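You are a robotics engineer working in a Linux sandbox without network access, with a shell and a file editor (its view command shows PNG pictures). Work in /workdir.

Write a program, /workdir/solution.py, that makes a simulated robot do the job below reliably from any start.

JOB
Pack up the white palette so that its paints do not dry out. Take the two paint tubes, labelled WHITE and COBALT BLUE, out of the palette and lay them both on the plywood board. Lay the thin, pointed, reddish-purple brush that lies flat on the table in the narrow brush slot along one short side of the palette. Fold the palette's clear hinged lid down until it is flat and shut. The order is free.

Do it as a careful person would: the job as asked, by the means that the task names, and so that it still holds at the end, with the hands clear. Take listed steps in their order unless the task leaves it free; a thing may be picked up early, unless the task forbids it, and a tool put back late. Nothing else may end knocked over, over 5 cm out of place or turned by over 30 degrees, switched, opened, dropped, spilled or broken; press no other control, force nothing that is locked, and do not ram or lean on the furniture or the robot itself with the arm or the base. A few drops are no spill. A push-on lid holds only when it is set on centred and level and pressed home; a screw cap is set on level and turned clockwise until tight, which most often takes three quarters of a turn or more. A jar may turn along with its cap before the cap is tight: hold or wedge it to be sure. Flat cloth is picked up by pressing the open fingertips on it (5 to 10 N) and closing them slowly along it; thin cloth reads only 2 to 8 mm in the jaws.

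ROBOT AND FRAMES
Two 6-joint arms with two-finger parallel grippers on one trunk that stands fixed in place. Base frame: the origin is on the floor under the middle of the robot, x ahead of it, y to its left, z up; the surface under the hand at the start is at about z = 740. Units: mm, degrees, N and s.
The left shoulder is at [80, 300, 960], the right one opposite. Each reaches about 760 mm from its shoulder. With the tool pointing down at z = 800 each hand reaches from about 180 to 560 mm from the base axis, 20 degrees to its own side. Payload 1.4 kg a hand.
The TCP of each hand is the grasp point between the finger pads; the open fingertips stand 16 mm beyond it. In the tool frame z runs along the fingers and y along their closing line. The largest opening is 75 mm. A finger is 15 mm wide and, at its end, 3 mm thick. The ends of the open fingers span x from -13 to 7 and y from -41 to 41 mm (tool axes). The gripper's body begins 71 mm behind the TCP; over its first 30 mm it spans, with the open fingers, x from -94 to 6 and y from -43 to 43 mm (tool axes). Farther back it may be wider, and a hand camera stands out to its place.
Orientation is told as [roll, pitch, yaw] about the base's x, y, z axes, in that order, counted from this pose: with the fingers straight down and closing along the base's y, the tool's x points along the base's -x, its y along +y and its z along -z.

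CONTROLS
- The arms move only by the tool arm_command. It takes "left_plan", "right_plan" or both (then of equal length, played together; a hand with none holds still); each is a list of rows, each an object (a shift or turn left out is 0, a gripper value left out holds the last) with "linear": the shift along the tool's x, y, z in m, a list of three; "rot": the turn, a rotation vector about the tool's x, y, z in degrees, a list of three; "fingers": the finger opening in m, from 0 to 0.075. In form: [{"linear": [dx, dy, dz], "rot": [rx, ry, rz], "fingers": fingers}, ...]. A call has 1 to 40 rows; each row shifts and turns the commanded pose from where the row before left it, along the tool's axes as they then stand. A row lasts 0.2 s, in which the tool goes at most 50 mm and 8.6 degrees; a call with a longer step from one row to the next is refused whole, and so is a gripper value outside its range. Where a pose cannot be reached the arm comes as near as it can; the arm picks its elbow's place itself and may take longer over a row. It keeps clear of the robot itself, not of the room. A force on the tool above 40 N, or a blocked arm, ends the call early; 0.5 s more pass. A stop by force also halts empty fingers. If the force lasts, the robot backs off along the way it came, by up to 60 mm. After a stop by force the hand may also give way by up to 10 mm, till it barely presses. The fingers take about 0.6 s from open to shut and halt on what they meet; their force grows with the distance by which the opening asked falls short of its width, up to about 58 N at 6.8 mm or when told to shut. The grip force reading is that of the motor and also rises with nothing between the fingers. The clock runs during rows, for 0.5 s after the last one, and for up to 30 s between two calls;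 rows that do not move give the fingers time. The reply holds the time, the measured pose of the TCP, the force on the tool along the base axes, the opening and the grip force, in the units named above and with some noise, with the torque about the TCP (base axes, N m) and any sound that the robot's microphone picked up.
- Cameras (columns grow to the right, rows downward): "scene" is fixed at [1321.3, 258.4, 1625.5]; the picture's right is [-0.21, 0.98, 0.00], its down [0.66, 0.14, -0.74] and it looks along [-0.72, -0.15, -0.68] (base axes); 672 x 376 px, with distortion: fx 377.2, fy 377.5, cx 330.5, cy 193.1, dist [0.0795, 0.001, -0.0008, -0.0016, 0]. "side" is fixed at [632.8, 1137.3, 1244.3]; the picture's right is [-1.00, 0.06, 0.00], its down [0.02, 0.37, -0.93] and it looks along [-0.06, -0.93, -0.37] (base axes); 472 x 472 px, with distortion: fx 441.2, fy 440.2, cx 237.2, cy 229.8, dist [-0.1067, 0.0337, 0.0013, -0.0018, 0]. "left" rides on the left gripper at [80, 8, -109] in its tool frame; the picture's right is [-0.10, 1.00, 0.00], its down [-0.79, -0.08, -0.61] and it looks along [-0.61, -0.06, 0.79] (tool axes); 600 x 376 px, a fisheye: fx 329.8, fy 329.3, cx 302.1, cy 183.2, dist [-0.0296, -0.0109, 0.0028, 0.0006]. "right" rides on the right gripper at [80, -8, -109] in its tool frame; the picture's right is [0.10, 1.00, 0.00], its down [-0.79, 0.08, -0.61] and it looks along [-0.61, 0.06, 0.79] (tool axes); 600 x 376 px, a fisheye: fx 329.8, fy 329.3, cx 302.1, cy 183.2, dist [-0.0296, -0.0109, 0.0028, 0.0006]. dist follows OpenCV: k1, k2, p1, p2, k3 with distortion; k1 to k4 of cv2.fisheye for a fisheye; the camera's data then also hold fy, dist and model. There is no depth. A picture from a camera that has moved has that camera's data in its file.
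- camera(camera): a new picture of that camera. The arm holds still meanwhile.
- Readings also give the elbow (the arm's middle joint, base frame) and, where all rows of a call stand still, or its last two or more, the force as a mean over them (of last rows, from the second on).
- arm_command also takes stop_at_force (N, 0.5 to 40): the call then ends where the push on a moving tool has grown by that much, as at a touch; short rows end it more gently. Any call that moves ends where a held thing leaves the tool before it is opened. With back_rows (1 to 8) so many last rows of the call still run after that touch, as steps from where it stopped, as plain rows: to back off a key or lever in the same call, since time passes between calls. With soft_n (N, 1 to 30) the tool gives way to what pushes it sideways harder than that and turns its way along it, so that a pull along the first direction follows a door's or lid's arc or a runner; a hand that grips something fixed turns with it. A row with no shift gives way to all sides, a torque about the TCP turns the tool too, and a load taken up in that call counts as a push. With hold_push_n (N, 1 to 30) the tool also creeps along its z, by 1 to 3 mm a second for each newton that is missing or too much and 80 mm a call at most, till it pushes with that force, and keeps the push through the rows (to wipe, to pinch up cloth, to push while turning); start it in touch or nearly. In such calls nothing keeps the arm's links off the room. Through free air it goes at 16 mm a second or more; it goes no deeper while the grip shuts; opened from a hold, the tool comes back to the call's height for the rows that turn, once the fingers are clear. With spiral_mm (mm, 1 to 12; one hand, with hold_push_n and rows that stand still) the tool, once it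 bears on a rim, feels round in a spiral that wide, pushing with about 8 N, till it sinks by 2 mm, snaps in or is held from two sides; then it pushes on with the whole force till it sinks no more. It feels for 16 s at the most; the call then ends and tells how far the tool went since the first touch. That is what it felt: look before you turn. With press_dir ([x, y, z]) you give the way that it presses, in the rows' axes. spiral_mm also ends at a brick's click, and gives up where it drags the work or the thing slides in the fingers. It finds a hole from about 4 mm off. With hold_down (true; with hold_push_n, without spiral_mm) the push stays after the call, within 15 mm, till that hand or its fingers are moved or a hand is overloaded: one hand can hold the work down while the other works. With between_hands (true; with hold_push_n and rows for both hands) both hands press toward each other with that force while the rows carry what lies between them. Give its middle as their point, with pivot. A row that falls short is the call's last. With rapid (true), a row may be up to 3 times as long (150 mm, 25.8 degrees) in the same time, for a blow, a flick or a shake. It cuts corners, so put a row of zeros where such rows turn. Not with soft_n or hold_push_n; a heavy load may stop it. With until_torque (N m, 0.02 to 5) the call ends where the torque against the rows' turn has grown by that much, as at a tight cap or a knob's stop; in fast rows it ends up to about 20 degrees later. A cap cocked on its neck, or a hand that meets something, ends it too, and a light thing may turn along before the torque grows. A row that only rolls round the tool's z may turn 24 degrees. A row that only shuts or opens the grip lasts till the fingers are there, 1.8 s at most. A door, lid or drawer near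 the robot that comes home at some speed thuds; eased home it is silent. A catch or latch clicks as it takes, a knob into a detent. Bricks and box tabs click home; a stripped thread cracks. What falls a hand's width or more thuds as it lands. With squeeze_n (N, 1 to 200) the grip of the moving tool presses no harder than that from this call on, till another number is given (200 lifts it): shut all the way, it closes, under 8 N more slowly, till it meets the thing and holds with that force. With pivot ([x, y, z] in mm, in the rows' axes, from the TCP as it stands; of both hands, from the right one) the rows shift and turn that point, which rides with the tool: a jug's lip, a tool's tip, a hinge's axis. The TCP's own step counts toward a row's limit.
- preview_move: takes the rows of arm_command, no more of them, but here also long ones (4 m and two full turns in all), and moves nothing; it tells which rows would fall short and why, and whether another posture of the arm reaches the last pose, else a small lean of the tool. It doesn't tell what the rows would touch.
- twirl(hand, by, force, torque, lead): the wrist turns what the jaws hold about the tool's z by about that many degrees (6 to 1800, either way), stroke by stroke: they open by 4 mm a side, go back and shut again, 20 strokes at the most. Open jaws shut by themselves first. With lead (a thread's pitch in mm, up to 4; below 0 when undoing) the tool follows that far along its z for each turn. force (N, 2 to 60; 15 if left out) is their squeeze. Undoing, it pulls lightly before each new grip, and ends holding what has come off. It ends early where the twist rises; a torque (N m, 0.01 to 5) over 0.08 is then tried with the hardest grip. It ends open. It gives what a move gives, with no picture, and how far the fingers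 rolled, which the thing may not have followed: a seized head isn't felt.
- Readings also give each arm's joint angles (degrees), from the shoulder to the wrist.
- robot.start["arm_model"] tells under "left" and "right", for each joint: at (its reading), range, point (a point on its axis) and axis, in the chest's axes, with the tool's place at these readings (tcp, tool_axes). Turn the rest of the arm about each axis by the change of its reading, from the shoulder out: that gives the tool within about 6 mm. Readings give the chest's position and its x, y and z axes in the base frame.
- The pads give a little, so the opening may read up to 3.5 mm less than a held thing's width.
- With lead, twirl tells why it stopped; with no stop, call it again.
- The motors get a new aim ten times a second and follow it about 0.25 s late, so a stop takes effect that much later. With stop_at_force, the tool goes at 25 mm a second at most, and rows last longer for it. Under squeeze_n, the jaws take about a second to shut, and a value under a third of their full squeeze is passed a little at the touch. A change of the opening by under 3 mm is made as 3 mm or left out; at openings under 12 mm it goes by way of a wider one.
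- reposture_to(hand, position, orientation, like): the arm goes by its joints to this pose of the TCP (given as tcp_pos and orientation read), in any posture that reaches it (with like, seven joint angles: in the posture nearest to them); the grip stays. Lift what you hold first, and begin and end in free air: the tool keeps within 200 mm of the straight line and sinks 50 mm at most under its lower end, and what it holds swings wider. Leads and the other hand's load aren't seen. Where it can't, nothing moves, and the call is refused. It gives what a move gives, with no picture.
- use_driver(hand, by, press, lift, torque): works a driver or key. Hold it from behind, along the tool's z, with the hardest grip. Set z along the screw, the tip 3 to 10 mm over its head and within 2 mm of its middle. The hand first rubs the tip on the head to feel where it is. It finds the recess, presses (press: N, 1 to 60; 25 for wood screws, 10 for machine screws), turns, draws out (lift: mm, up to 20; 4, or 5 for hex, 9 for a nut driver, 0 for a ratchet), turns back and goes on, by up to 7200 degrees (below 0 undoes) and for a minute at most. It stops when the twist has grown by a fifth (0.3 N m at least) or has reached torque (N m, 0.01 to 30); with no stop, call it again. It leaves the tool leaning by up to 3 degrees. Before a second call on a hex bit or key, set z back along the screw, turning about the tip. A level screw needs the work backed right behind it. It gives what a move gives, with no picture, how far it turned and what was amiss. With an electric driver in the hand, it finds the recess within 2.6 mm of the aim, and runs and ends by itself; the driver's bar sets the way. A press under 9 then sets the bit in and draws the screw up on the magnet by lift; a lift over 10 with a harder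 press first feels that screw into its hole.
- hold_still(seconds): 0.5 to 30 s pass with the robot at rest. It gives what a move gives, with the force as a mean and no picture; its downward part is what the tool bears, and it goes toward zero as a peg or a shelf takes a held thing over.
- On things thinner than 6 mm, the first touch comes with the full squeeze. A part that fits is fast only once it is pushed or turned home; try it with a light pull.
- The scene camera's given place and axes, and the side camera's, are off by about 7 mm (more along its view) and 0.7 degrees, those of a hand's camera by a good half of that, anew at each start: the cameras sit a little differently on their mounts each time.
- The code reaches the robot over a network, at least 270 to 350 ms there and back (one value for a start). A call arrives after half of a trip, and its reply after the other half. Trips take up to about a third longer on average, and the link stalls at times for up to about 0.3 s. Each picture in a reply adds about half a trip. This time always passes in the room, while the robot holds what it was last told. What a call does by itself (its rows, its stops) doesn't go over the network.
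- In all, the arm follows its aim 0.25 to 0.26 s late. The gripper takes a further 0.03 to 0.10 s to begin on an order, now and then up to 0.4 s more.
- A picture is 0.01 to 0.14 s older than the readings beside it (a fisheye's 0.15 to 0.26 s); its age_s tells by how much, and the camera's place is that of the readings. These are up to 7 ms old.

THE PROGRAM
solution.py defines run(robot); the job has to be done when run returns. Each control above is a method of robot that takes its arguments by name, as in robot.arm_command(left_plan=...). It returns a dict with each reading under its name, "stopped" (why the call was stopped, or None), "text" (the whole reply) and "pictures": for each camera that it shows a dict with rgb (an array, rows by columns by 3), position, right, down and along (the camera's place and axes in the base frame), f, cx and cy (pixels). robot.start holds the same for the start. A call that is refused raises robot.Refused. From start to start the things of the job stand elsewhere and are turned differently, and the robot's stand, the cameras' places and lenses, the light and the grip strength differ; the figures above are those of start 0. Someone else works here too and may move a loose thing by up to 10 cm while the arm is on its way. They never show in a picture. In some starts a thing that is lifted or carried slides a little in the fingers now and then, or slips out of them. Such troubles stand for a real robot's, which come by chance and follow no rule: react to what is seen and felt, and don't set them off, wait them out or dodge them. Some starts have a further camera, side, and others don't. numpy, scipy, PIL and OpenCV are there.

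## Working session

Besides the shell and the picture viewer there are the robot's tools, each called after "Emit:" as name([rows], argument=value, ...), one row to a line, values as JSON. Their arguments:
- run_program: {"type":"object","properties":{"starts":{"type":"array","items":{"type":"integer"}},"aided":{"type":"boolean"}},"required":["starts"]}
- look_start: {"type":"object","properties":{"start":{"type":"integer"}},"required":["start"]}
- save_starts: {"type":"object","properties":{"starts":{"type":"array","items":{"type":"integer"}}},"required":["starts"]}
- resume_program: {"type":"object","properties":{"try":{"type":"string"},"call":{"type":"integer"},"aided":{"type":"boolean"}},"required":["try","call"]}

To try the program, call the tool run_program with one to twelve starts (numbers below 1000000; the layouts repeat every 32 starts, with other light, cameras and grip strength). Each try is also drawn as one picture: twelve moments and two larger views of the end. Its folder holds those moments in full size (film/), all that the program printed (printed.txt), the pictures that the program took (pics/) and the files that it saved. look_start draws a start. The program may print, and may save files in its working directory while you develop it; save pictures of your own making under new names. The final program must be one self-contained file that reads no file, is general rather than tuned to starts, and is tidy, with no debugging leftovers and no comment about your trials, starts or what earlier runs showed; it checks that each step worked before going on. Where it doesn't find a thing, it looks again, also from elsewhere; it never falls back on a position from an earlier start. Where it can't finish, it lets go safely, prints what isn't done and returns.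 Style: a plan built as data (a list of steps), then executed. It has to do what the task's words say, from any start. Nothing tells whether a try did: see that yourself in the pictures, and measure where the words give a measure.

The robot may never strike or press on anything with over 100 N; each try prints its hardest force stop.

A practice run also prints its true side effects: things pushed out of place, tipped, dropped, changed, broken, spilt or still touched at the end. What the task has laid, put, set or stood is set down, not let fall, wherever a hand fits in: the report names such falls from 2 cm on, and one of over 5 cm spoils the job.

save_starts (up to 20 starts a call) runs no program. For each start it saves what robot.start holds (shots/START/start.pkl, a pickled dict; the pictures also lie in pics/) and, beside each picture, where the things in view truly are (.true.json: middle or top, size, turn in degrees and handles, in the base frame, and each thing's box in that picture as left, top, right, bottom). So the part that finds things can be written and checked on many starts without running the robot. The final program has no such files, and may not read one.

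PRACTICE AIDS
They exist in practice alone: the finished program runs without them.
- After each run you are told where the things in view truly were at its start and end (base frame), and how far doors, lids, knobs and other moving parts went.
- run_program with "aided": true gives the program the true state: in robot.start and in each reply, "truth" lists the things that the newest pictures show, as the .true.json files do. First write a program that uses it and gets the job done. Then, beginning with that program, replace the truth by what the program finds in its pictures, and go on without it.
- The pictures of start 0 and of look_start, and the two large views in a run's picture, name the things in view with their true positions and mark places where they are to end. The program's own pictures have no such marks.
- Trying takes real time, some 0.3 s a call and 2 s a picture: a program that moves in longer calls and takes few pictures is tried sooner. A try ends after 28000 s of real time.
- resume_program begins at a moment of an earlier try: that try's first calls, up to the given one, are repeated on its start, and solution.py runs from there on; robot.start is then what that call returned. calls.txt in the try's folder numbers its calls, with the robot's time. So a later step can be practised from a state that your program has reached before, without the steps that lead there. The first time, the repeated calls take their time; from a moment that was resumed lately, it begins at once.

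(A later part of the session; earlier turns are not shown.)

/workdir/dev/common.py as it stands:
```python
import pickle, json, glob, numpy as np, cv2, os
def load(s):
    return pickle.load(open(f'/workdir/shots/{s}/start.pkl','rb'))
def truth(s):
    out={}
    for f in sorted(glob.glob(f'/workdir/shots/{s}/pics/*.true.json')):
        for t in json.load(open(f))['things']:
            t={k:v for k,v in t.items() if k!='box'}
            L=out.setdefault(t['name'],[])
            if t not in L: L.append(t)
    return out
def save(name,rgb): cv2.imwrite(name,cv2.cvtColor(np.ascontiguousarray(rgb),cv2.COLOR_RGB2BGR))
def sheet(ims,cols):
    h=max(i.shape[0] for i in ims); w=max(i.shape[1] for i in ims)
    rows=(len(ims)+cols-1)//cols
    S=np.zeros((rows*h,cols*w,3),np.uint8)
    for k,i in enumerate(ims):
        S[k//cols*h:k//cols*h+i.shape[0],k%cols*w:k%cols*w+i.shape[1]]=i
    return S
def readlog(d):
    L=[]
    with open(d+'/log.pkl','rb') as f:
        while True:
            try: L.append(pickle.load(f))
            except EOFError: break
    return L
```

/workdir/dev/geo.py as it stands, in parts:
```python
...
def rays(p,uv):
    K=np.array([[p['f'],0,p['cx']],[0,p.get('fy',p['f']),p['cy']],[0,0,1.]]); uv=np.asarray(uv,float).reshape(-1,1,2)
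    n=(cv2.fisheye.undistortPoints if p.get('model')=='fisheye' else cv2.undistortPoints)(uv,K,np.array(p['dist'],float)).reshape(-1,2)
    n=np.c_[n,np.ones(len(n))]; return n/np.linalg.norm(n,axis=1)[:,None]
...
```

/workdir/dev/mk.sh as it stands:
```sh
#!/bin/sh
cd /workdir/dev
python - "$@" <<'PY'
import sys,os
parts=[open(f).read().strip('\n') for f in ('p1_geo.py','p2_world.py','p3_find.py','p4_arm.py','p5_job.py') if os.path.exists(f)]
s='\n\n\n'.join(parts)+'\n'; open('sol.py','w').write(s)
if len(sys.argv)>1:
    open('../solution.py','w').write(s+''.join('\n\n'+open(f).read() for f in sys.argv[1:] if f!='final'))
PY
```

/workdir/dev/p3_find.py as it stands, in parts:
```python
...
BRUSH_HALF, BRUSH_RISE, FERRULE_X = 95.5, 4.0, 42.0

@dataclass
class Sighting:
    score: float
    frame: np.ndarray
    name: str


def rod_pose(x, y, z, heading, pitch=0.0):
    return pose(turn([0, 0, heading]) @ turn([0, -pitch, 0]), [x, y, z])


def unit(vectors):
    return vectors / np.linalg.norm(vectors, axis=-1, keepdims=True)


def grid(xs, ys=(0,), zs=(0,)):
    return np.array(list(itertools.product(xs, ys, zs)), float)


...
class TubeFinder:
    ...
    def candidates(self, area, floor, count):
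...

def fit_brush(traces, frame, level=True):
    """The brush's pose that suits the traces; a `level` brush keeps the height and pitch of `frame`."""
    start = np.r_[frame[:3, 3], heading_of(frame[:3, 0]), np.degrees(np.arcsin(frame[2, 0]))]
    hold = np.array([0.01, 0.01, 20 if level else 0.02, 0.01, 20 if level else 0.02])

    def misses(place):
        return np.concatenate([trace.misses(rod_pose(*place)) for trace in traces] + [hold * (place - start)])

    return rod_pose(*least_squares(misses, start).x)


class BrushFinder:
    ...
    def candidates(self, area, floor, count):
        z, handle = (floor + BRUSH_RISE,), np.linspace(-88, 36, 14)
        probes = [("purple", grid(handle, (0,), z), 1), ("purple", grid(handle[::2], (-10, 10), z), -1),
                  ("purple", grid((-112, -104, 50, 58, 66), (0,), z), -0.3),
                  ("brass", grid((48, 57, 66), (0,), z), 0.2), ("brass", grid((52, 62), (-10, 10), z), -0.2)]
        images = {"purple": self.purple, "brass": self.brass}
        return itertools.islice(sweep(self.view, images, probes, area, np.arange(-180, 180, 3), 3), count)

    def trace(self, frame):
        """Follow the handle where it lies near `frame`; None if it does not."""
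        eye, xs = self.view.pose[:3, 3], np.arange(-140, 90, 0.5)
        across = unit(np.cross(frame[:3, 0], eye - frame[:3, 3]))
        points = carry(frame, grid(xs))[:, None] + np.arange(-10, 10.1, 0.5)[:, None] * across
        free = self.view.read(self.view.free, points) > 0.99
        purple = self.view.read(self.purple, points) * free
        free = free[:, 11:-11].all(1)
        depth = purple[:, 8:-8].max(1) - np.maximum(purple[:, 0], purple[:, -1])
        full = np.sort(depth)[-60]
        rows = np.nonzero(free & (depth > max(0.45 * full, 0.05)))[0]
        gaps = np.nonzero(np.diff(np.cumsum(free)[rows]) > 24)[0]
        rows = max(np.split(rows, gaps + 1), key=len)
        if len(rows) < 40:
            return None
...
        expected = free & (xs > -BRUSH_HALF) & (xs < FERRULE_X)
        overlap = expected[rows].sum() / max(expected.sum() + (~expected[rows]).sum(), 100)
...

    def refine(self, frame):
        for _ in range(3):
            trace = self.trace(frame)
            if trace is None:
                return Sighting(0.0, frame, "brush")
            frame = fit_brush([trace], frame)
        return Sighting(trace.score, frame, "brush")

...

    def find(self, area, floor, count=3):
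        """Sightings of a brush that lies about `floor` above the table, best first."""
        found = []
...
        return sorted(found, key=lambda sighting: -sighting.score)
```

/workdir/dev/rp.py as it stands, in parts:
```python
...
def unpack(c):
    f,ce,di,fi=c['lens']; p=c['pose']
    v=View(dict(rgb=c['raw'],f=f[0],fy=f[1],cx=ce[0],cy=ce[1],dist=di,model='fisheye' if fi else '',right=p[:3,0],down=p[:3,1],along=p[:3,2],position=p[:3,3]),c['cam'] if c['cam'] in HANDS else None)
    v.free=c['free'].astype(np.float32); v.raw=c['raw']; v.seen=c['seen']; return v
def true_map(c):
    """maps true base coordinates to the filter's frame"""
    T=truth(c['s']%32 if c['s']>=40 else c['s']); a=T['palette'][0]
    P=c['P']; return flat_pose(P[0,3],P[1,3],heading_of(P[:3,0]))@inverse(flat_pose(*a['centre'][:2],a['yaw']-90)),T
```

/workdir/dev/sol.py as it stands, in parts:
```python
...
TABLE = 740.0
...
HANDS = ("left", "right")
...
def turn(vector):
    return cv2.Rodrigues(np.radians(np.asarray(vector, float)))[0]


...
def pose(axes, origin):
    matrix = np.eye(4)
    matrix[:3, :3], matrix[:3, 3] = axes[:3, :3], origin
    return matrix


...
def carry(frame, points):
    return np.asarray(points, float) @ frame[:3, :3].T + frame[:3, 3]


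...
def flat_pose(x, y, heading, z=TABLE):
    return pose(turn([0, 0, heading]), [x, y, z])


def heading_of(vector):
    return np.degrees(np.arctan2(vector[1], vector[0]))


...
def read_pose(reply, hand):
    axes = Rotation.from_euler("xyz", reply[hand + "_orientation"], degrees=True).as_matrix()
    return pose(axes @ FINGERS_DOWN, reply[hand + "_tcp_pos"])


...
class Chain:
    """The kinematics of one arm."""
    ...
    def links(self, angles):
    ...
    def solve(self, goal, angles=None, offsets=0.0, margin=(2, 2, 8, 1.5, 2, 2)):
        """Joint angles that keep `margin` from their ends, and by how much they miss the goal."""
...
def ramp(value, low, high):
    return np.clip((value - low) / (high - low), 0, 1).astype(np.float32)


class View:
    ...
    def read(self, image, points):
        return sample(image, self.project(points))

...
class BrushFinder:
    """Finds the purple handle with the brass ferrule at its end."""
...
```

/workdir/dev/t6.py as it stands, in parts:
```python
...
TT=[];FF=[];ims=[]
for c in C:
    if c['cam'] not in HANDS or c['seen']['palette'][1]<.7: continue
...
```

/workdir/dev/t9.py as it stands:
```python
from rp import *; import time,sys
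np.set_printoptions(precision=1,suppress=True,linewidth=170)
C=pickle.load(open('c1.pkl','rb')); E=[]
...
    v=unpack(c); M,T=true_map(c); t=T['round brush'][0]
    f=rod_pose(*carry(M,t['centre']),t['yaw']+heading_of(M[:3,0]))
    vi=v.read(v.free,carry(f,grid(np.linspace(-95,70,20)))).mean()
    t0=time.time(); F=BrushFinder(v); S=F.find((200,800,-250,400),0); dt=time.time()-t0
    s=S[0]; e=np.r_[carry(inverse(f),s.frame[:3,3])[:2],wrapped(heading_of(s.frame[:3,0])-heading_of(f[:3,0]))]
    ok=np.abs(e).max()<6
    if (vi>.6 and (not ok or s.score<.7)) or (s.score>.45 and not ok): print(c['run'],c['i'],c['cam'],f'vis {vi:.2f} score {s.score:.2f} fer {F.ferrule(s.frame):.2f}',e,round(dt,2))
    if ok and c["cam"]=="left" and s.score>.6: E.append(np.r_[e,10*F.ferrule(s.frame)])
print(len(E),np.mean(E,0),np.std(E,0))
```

View /workdir/dev/sc.png

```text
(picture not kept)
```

```bash
cd /workdir/dev; python - <<'EOF'
p=open('p3_find.py').read()
a=p.index("@dataclass\nclass Trace"); b=p.index("def fit_brush")
p=p[:a]+'''@dataclass
class Trace:
    """A brush as one picture shows it: rays along the handle, `whole` if they run up to the ferrule."""
    score: float
    eye: np.ndarray
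    rays: np.ndarray
    whole: bool

    def misses(self, frame):
        normals = unit(np.cross(frame[:3, 0], self.rays))
        ferrule = carry(frame, [FERRULE_X, 0, 0]) - self.eye
        along = self.whole * np.cross(normals[-1], self.rays[-1]) @ ferrule
        return np.r_[normals @ ferrule * np.sqrt(6 / len(normals)), along]


'''+p[b:]
a=p.index("        line = unit((points[rows]")
p=p[:a]+'''        rays = unit((points[rows] * purple[rows, :, None]).sum(1) / purple[rows].sum(1)[:, None] - eye)
        expected = free & (xs > -BRUSH_HALF) & (xs < FERRULE_X)
        overlap = expected[rows].sum() / max(expected.sum() + (~expected[rows]).sum(), 100)
        return Trace(overlap * min(1.0, 0.4 + full), eye, rays, free[rows[-1] + 1:][:10].sum() == 10)

    def refine(self, frame):
        for _ in range(3):
            trace = self.trace(frame)
            if trace is None:
                return Sighting(0.0, frame, "brush")
            frame = fit_brush([trace], frame)
        return Sighting(trace.score, frame, "brush")

    def ferrule(self, frame):
        """How much brass shows where the frame has the ferrule, unlike the ground beside it."""
        points = carry(frame, grid(range(46, 68, 2), (-1, 0, 1, -9, 9))).reshape(-1, 5, 3)
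        brass, free = self.view.read(self.brass, points), self.view.read(self.view.free, points).min(1)
        colour = np.log(self.view.read(self.view.colour, points) + 0.5)
        unlike = np.abs(colour[:, 3:] - colour[:, 1:2]).max(2).min(1)
        return np.mean(free * brass[:, :3].mean(1) * ramp(unlike, 0.03, 0.15))

    def find(self, area, floor, count=3):
        """Sightings of a brush that lies about `floor` above the table, best first."""
        found = []
        for _, x, y, heading in self.candidates(area, floor, count):
            frame = self.refine(rod_pose(x, y, TABLE + floor + BRUSH_RISE, heading)).frame
            for start in (frame, frame @ flat_pose(FERRULE_X - BRUSH_HALF, 0, 180, 0)):
                item = self.refine(start)
                found.append(replace(item, score=item.score * (0.4 + 0.6 * ramp(self.ferrule(item.frame), 0.05, 0.4))))
        return sorted(found, key=lambda sighting: -sighting.score)
'''
open('p3_find.py','w').write(p)
EOF
./mk.sh; sed -i 's/sense {F.sense(s.frame):.2f}/fer {F.ferrule(s.frame):.2f}/; s/^for c in C:/for c in [c for c in C if c["cam"] in HANDS]:/; s/ok and c\[.cam.\]==.left.: E.append(e)/ok and c["cam"]=="left" and s.score>.6: E.append(np.r_[e,10*F.ferrule(s.frame)])/' t9.py; python t9.py
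cat > t11.py <<'EOF'
from rp import *; import sys
np.set_printoptions(precision=2,suppress=True,linewidth=170)
for d in sys.argv[1:]:
    L=readlog('../runs/'+d); st=L[0][2]; K=Chain(st,'left'); aim=read_pose(st,'left'); q=K.solve(aim,margin=-1)[0]
    print(d,K.low,K.high)
    for n,k,o in L[1:]:
        if n=='arm_command' and 'left_plan' in k:
            q0=q
            for r in k['left_plan']:
                aim=aim@pose(turn(r.get('rot',[0,0,0])),np.array(r.get('linear',[0,0,0]))*1000); q=K.solve(aim,q,margin=-1)[0]
            qr=K.solve(read_pose(o,'left'),q,margin=-1)[0]
            print((q-q0).round(0),qr-q,(read_pose(o,'left')[:3,3]-aim[:3,3]).round(1))
EOF
python t11.py 004_start1 004_start8
```

```text
004_start1 2 left vis 0.95 score 0.89 fer 0.36 [-6.8  0.2  1.3] 0.29
004_start1 3 left vis 0.95 score 0.89 fer 0.37 [-6.7  0.2  1.3] 0.25
004_start1 4 left vis 0.95 score 0.89 fer 0.37 [-6.6  0.3  1.4] 0.26
004_start1 5 left vis 0.95 score 0.93 fer 0.39 [-6.2  0.4  1.4] 0.24
004_start1 6 left vis 0.80 score 0.40 fer 0.00 [-47.5   0.4 179.3] 0.25
004_start1 16 left vis 0.85 score 0.55 fer 0.15 [-2.7 -0.3 -0.8] 0.28
004_start1 17 left vis 0.75 score 0.40 fer 0.00 [-49.7  -0.3 179.8] 0.24
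004_start1 19 left vis 0.80 score 0.40 fer 0.00 [-49.7   0.9 179.3] 0.22
004_start1 20 right vis 1.00 score 0.77 fer 0.57 [-6.7 -0.1 -2.5] 0.24
004_start18 2 left vis 0.65 score 0.53 fer 0.25 [ 1.9  3.2 -3.1] 0.17
004_start18 3 left vis 0.65 score 0.58 fer 0.29 [ 1.1  2.9 -3.2] 0.21
004_start18 4 left vis 0.65 score 0.60 fer 0.30 [ 0.9  2.9 -3.2] 0.2
004_start18 5 left vis 0.65 score 0.60 fer 0.30 [ 0.9  2.9 -3.3] 0.21
004_start18 6 left vis 0.90 score 0.35 fer 0.00 [-34.1   1.1 178.6] 0.25
004_start18 19 left vis 0.90 score 0.51 fer 0.18 [-0.1  0.8 -1.2] 0.23
004_start18 22 right vis 1.00 score 0.68 fer 0.67 [ 1.5  0.3 -0.6] 0.24
004_start18 23 right vis 1.00 score 0.69 fer 0.73 [ 2.5  0.2 -0.9] 0.24
004_start18 24 right vis 1.00 score 0.63 fer 0.71 [ 3.8  0.3 -0.9] 0.24
004_start18 25 right vis 1.00 score 0.56 fer 0.60 [ 1.5  0.2 -0.9] 0.23
004_start2 2 left vis 0.70 score 0.38 fer 0.00 [ -51.2   -4.6 -177. ] 0.23
004_start2 3 left vis 0.74 score 0.40 fer 0.00 [ -53.5   -5.  -177.7] 0.23
004_start2 4 left vis 0.74 score 0.40 fer 0.00 [ -52.8   -5.  -177.9] 0.21
004_start2 5 left vis 0.75 score 0.39 fer 0.00 [ -51.5   -5.1 -177.7] 0.22
004_start2 20 right vis 1.00 score 0.48 fer 0.27 [-9.5  1.5 -0.6] 0.23
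004_start2 22 right vis 1.00 score 0.85 fer 0.84 [-6.9 -0.4  0. ] 0.23
004_start2 23 right vis 1.00 score 0.88 fer 0.91 [-6.1 -0.3 -0.2] 0.23
004_start2 25 right vis 1.00 score 0.80 fer 0.73 [-6.2 -0.  -0.3] 0.23
004_start2 26 right vis 0.49 score 0.49 fer 0.62 [-7.9 -0.5 -0.5] 0.24
004_start29 6 left vis 0.78 score 0.40 fer 0.00 [ -51.3    0.1 -180. ] 0.22
004_start29 16 left vis 0.75 score 0.40 fer 0.00 [ -51.3   -0.3 -179.7] 0.25
004_start29 19 left vis 0.80 score 0.40 fer 0.00 [ -51.1    0.1 -179.9] 0.24
004_start29 20 right vis 0.81 score 0.08 fer 0.49 [-4.6 -6.4  8.5] 0.21
004_start29 22 right vis 0.75 score 0.40 fer 0.00 [-50.6   0.4 179. ] 0.26
004_start29 25 right vis 0.65 score 0.58 fer 0.32 [-3.7 -2.  -2.2] 0.21
004_start7 6 left vis 0.88 score 0.40 fer 0.00 [ -52.    -0.3 -179.9] 0.27
004_start7 12 left vis 0.70 score 0.40 fer 0.02 [ 3.7 -0.7  0.2] 0.23
004_start7 18 left vis 0.75 score 0.40 fer 0.00 [ -49.4   -0.4 -179.8] 0.25
004_start7 19 left vis 1.00 score 0.39 fer 0.00 [1.2 0.  0.2] 0.25
004_start7 22 right vis 0.95 score 0.60 fer 0.17 [2.2 0.5 0.9] 0.26
004_start8 20 right vis 1.00 score 0.65 fer 0.60 [-6.8 -0.7 -2.7] 0.24
004_start8 23 right vis 0.80 score 0.40 fer 0.00 [-50.    0.5 178.1] 0.25
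007_start22 2 left vis 1.00 score 0.79 fer 0.66 [  6.7 -11.3   0.3] 0.25
007_start22 3 left vis 1.00 score 0.56 fer 0.21 [-4.9  0.2 -0.9] 0.24
007_start22 6 left vis 1.00 score 0.70 fer 0.92 [-3.4  0.8 -2.5] 0.24
007_start22 7 left vis 0.75 score 0.40 fer 0.01 [  9.7  -0.8 178.4] 0.22
007_start5 2 left vis 1.00 score 0.96 fer 0.78 [-7.3 -1.9  1.2] 0.24
007_start5 4 left vis 0.70 score 0.40 fer 0.00 [-48.2   0.3 178.7] 0.26
007_start5 5 left vis 0.70 score 0.40 fer 0.00 [-46.6   1.1 178.3] 0.25
49 [-1.1  0.3 -0.5  7.5] [3.2 0.8 1.4 1.8]
004_start1 [-148.  -88.    2.  -88.    2. -118.] [173. 118. 175.  88. 178. 118.]
[-13.   5.   8. -23.  -3. -13.] [ 0.05 -0.71 -0.17  0.18  0.36  0.08] [1.8 1.1 5.1]
[0. 0. 0. 0. 0. 0.] [ 0.04 -0.73  0.01  0.11  0.39  0.17] [1.  1.  4.5]
[0. 0. 0. 0. 0. 0.] [ 0.07 -0.72  0.03  0.08  0.4   0.2 ] [1.  0.8 4.4]
[0. 0. 0. 0. 0. 0.] [ 0.04 -0.69  0.08  0.1   0.42  0.16] [0.5 1.  4. ]
[ 43. -11. -10.  21.   6.  33.] [-0.1   0.48  0.88 -0.87 -0.43 -0.27] [-1.1  0.1 -6.6]
[ 13.  12. -10. -13.   5.   2.] [-0.04 -0.42  0.75 -0.09 -0.25 -0.09] [-2.4  1.7 -0.6]
[ -1.   4.   5. -14.   2.  -2.] [ 0.23 -0.64 -0.19  0.26 -0.65  0.28] [-1.8 -3.8  5.7]
[ -4.   2.   8. -17.  -8.  -4.] [ 0.26 -0.52 -0.43  0.27  0.39  0.34] [ 1.4 -2.8  6.3]
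[-2.  3.  1. -3. -1. -2.] [ 0.26 -0.7  -0.34  0.47  0.39  0.29] [ 1.  -2.4  6.9]
[ 2. -3. -1.  3.  1.  2.] [-0.2   1.46  0.28 -0.08 -0.51 -0.15] [ -3.9   3.5 -13.5]
[  4. -12.   1.  25.  -8. -32.] [-0.08  0.71 -0.01 -0.39  0.38  0.18] [ 1.5  0.7 -4.6]
[  2.   8.  -6.   3.  -8. -27.] [-0.09 -0.6   0.35  0.02  0.24  0.17] [0.2 1.6 2.7]
[ 2.  6. -1. -6.  0.  2.] [ 0.1  -0.73  0.59  0.28 -0.15 -0.03] [-2.9  1.3  2.7]
[ -5. -11.  11.  -6.  -8.  -3.] [ 0.32  0.81 -0.67  0.55  0.49  0.29] [-0.8 -0.8 -3.3]
[-18.  -2.   1.  13.  26.  68.] [ 0.2   0.7   0.01 -0.17 -0.52 -0.36] [-1.8 -2.  -4.3]
[  1.   3.   3.  -6.  -7. -38.] [-0.16 -0.78 -0.04  0.08  0.46  0.27] [2.5 1.3 5. ]
[-1. -0. -6. 16.  3. 59.] [ 0.19 -0.01  0.27 -0.04 -0.21 -0.41] [-2.2 -0.7 -0.8]
[  6. -10.  -5.   6.   3. -25.] [-0.01  0.71  0.35 -0.1  -0.27  0.43] [-1.9 -0.1 -5.7]
[-21.  -5.   7.   7.  -3. -11.] [ 0.26  0.87 -0.5  -0.3   0.49  0.16] [ 3.2 -0.5 -2.7]
004_start8 [-148.  -88.    2.  -88.    2. -118.] [173. 118. 175.  88. 178. 118.]
[ -4.  20. -19. -11.  -1.  -3.] [ 0.05 -0.58 -0.19  0.67  0.15  0.34] [-0.4 -0.2  5.2]
[0. 0. 0. 0. 0. 0.] [ 0.12 -0.49 -0.42  0.5   0.3   0.12] [ 1.4 -0.1  5.5]
[0. 0. 0. 0. 0. 0.] [ 0.1  -0.58 -0.24  0.31  0.19  0.1 ] [ 1.4 -0.2  5.4]
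[0. 0. 0. 0. 0. 0.] [ 0.07 -0.57 -0.24  0.31  0.08  0.08] [ 1.4 -0.3  5.3]
[ 36. -11.  -8.  19.   4.  25.] [-0.    0.46  1.   -0.53 -0.37  0.06] [-2.6  0.3 -7.6]
[ 11.  15. -18.  -8.   5.  -0.] [ 0.18 -0.72 -0.03  0.38 -0.38  0.21] [-2.5 -1.7  6.1]
[ -1.   2.   6. -14.   2.  -2.] [ 0.32 -0.93  0.14  0.1  -0.4   0.42] [-2.5 -3.9  7.7]
[ -3.  -0.  12. -18.  -8.  -4.] [ 0.11 -0.38 -0.07  0.39  0.4   0.41] [-0.3 -0.1  3.4]
[-2.  2.  1. -3. -1. -1.] [ 0.18 -1.04 -0.08  0.24  0.5   0.41] [ 1.5 -1.9 10. ]
[ 2. -2. -1.  3.  1.  1.] [-0.19  1.05  0.33 -0.26 -0.22 -0.14] [ -1.8   3.2 -11.5]
[  4. -12.   3.  22.  -8. -32.] [-0.15  0.57  0.22 -0.65  0.27  0.32] [ 1.8  0.8 -5.3]
[  2.  10. -10.   6.  -8. -27.] [-0.18 -0.78  0.62 -0.39  0.13  0.06] [1.5 1.3 3.8]
[ 2.  6. -2. -4.  0.  2.] [-0.05 -1.26  1.35 -0.1  -0.13 -0.24] [-2.   2.4  4.5]
[ -4. -13.  17. -10.  -8.  -2.] [ 0.12  0.69 -0.45  0.3   0.49  0.17] [ 0.   0.4 -4. ]
[-15.  -3.   2.  12.  26.  70.] [ 0.13  0.88 -0.2  -0.2  -0.39 -0.23] [-0.8 -1.8 -5.5]
[  1.   2.   3.  -6.  -7. -38.] [-0.14 -0.72 -0.32  0.43  0.47  0.47] [2.4 1.1 6.6]
[-1.  1. -7. 16.  2. 59.] [ 0.09 -0.52  0.49 -0.33 -0.34 -0.21] [-1.  -1.2  1.8]
[  5.  -8.  -6.   4.   4. -25.] [-0.23  0.7   0.41 -0.23 -0.5   0.42] [-0.9  0.5 -6.7]
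[-24. -21.  31.  -1.  -4. -13.] [-0.06  0.59 -0.16  0.    0.24  0.14] [ 0.6  0.8 -2.3]
```

```bash
cd /workdir/dev; cat > t12.py <<'EOF'
from rp import *; import time,sys
np.set_printoptions(precision=2,suppress=True,linewidth=170)
C=pickle.load(open('c1.pkl','rb')); ims=[]
for run,i in (('004_start18',6),('004_start18',19),('004_start7',19),('004_start7',22),('007_start22',3),('004_start1',16),('007_start0',4),('007_start22',5),('004_start8',22)):
    c=[c for c in C if c['run']==run and c['i']==i][0]; v=unpack(c); F=BrushFinder(v); M,T=true_map(c); t=T['round brush'][0]
    f=rod_pose(*carry(M,t['centre']),t['yaw']+heading_of(M[:3,0])); f=F.refine(f).frame
    g=grid(np.arange(-110,110,.25),np.arange(-12,12,.25)).reshape(880,96,3).transpose(1,0,2)
    ims.append(np.r_[v.read(v.raw,carry(f,g)),(v.read(np.dstack([F.purple,F.brass,v.free*.5]),carry(f,g[::3]))*255).astype(np.uint8)])
    print(v.read(v.colour,carry(f,grid(range(48,68,2)))).mean(0),F.ferrule(f))
save('sc.png',sheet(ims,1))
EOF
python t12.py
```

```text
[1.76 1.52 0.97] 0.051262796
[1.96 1.67 1.05] 0.18079072
[1.3  1.06 0.68] 0.0
[1.07 0.86 0.57] 0.16889654
[1.25 1.07 0.64] 0.20254163
[0.4  0.35 0.21] 0.16191947
[1.11 0.93 0.53] 0.8252612
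[1.44 1.22 0.68] 0.94646454
[1.7  1.42 0.82] 0.8723913
```

View /workdir/dev/sc.png

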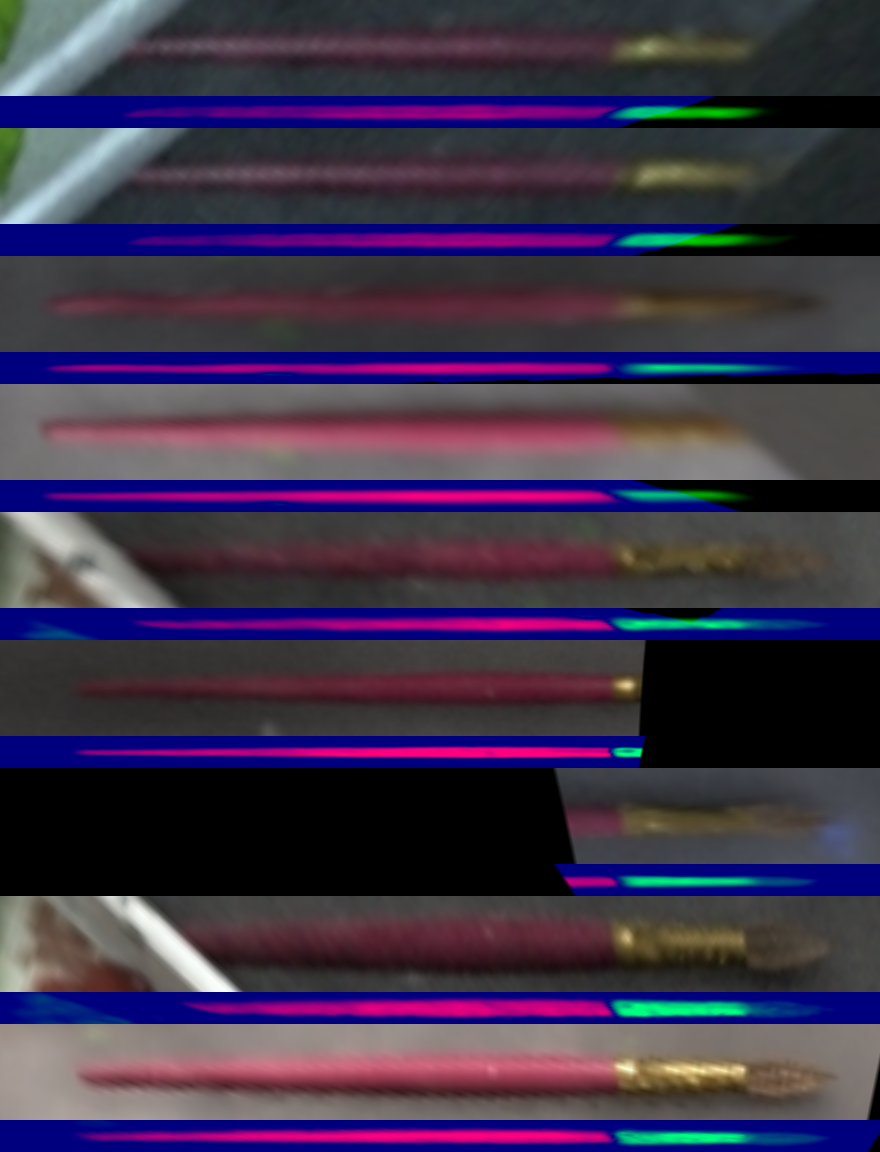

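```bash
cd /workdir; cut -c1-170 runs/006_start1/printed.txt; ls runs/006_start1/pics runs/006_start1/film
```

```text
lid 59.8 [499.0, -31.0, 756.0] [397.4, -92.5, 946.3] [-3.6, -3.6, -1.7] None []
lid 50.6 [499.0, -31.0, 756.0] [432.0, -13.1, 931.2] [2.2, -0.7, 0.4] None []
lid 41.6 [499.0, -31.0, 756.0] [432.9, 16.0, 910.7] [0.0, -0.2, 1.1] None []
lid 31.2 [499.0, -31.0, 756.0] [433.4, 41.1, 879.0] [0.5, -0.7, 1.6] None []
lid 21.1 [499.0, -31.0, 756.0] [434.2, 60.6, 843.5] [0.0, -0.1, 1.2] None []
lid 12.6 [499.0, -31.0, 756.0] [433.2, 71.9, 811.8] [0.8, 0.6, 1.9] None []
lid 6.9 [499.0, -32.0, 756.0] [433.1, 76.9, 790.0] [-2.7, 0.7, 1.9] None []
lid 4.9 [499.0, -32.0, 756.0] [433.5, 88.0, 789.2] [-2.1, -0.2, 1.1] None []
lid 2.6 [499.0, -32.0, 756.0] [433.3, 111.1, 783.5] [-2.9, -1.9, 1.9] None []
lid 2.6 [505.0, -42.0, 756.0] [490.6, 66.4, 820.9] [-1.4, 1.1, 1.5] None []
lid 2.4 [505.0, -42.0, 756.0] [490.7, 66.3, 811.5] [0.1, -0.3, 2.4] None []
lid 2.1 [505.0, -42.0, 756.0] [490.8, 66.5, 809.6] [2.5, -1.0, 5.8] None []
lid 1.9 [505.0, -42.0, 756.0] [490.9, 66.7, 808.5] [-0.9, 1.3, 9.7] None []
lid 1.7 [505.0, -42.0, 756.0] [490.5, 67.0, 807.2] [-1.3, 1.6, 11.1] None []
lid -0.0 [505.0, -42.0, 756.0] [490.9, 67.9, 800.4] [-6.4, 3.7, 16.8] None ['heard: click']
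lid -0.0 [505.0, -42.0, 756.0] [491.0, 67.7, 799.5] [-10.8, 6.1, 23.8] None []
lid -0.0 [505.0, -42.0, 756.0] [485.9, 70.0, 832.2] [1.2, -0.1, -2.3] None []
runs/006_start1/film:
00_0s.png
01_11s.png
02_17s.png
03_27s.png
04_32s.png
05_37s.png
06_44s.png
07_53s.png
08_57s.png
09_65s.png
10_73s.png
11_75s.png

runs/006_start1/pics:
000_left.json
000_left.png
000_right.json
000_right.png
000_scene.json
000_scene.png
000_side.json
000_side.png
012_scene.json
012_scene.png
014_scene.json
014_scene.png
019_scene.json
019_scene.png
021_scene.json
021_scene.png
023_scene.json
023_scene.png
025_scene.json
025_scene.png
027_scene.json
027_scene.png
028_left.json
028_left.png
029_right.json
029_right.png
031_scene.json
031_scene.png
033_scene.json
033_scene.png
037_left.json
037_left.png
038_right.json
038_right.png
040_scene.json
040_scene.png
042_scene.json
042_scene.png
044_scene.json
044_scene.png
046_scene.json
046_scene.png
048_scene.json
048_scene.png
050_scene.json
050_scene.png
052_scene.json
052_scene.png
055_scene.json
055_scene.png
056_left.json
056_left.png
057_right.json
057_right.png
```

View /workdir/runs/006_start1/film.png

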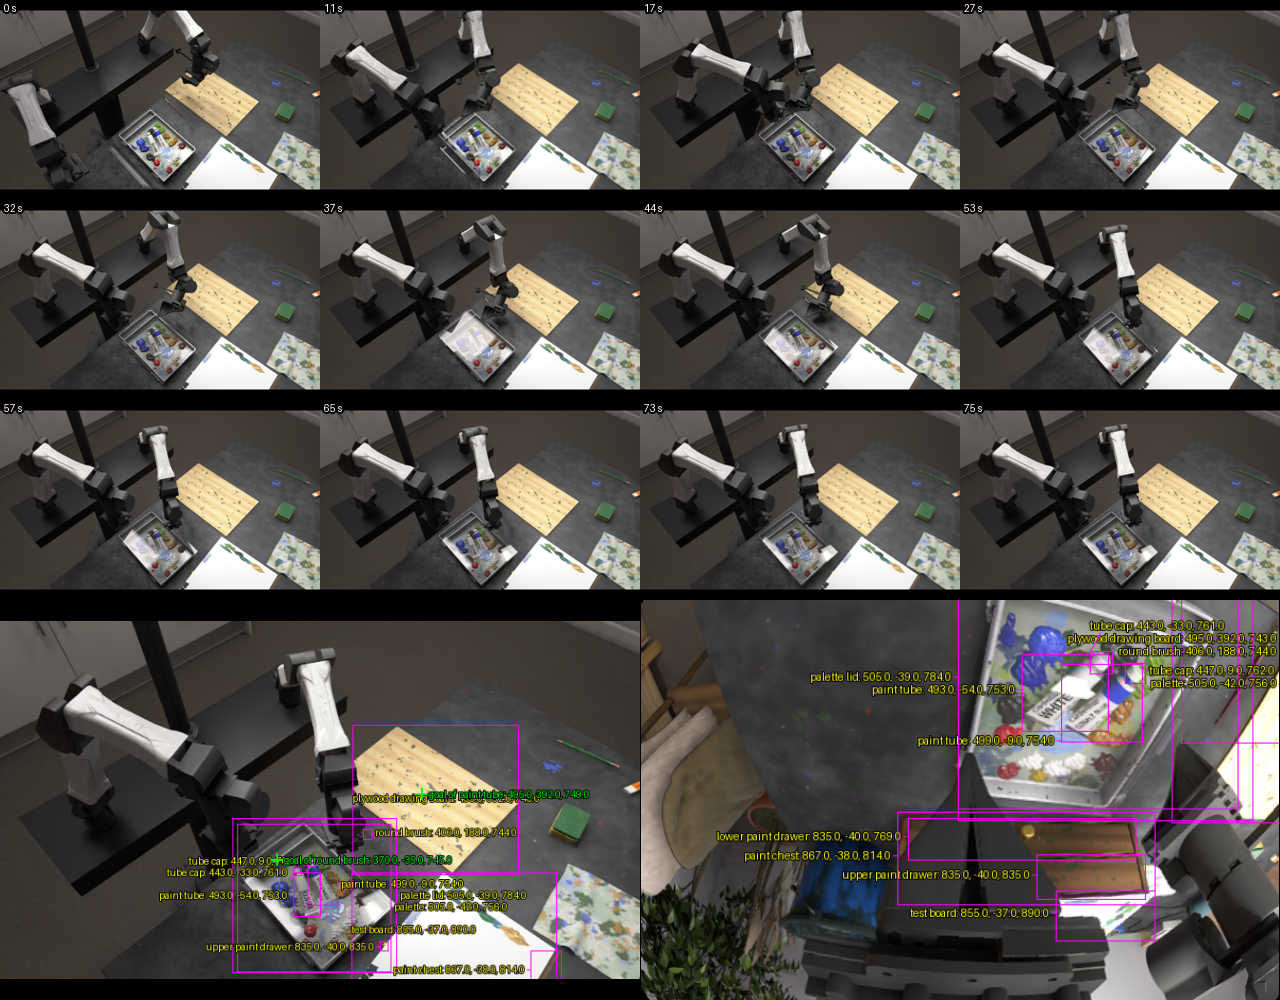

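```bash
cd /workdir/dev; cat > t13.py <<'EOF'
from rp import *; import sys
np.set_printoptions(precision=2,suppress=True,linewidth=170)
for d in sys.argv[1:]:
  L=readlog('../runs/'+d); st=L[0][2]
  for h in HANDS:
    K=Chain(st,h); aim=read_pose(st,h); q=K.solve(aim,margin=-1)[0]
    for n,k,o in L[1:]:
        if n=='arm_command' and h+'_plan' in k:
            for r in k[h+'_plan']:
                aim=aim@pose(turn(r.get('rot',[0,0,0])),np.array(r.get('linear',[0,0,0]))*1000); q=K.solve(aim,q,margin=-1)[0]
            qr=K.solve(read_pose(o,h),q,margin=-1)[0]
            F=np.array(o.get(h+'_mean force',o[h+'_force']))
            if F[2]>8:
                fr,pts,ax=K.links(qr); tau=np.cross(ax,fr[:3,3]-pts)@F/1000+ax@o[h+'_wrist_torque']
                print(F,'tau',tau,'dq',qr-q,'k',tau/(qr-q))
EOF
python t13.py 006_start1 005_start1 003_start4
```

```text
[-1.81  1.06  8.76] tau [-0.06 -3.71 -1.56  0.4  -0.03  0.04] dq [-0.15 -2.5  -1.36  2.97 -0.48  0.15] k [0.43 1.48 1.15 0.13 0.06 0.29]
[-2.26  1.21 12.02] tau [ 0.02 -5.16 -2.27  0.43 -0.03  0.  ] dq [-0.12 -3.58 -1.42  4.   -0.38  0.18] k [-0.13  1.44  1.6   0.11  0.09  0.02]
[-5.94  3.15 16.48] tau [-0.01 -6.54 -2.03  1.35 -0.01  0.04] dq [-0.14 -5.33 -1.32  5.45 -0.12  0.07] k [0.06 1.23 1.54 0.25 0.11 0.65]
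[-10.11   5.34  23.79] tau [ 0.07 -9.25 -2.46  2.27 -0.03  0.  ] dq [-0.13 -7.5  -1.86  8.16 -0.11  0.08] k [-0.54  1.23  1.32  0.28  0.26  0.  ]
```

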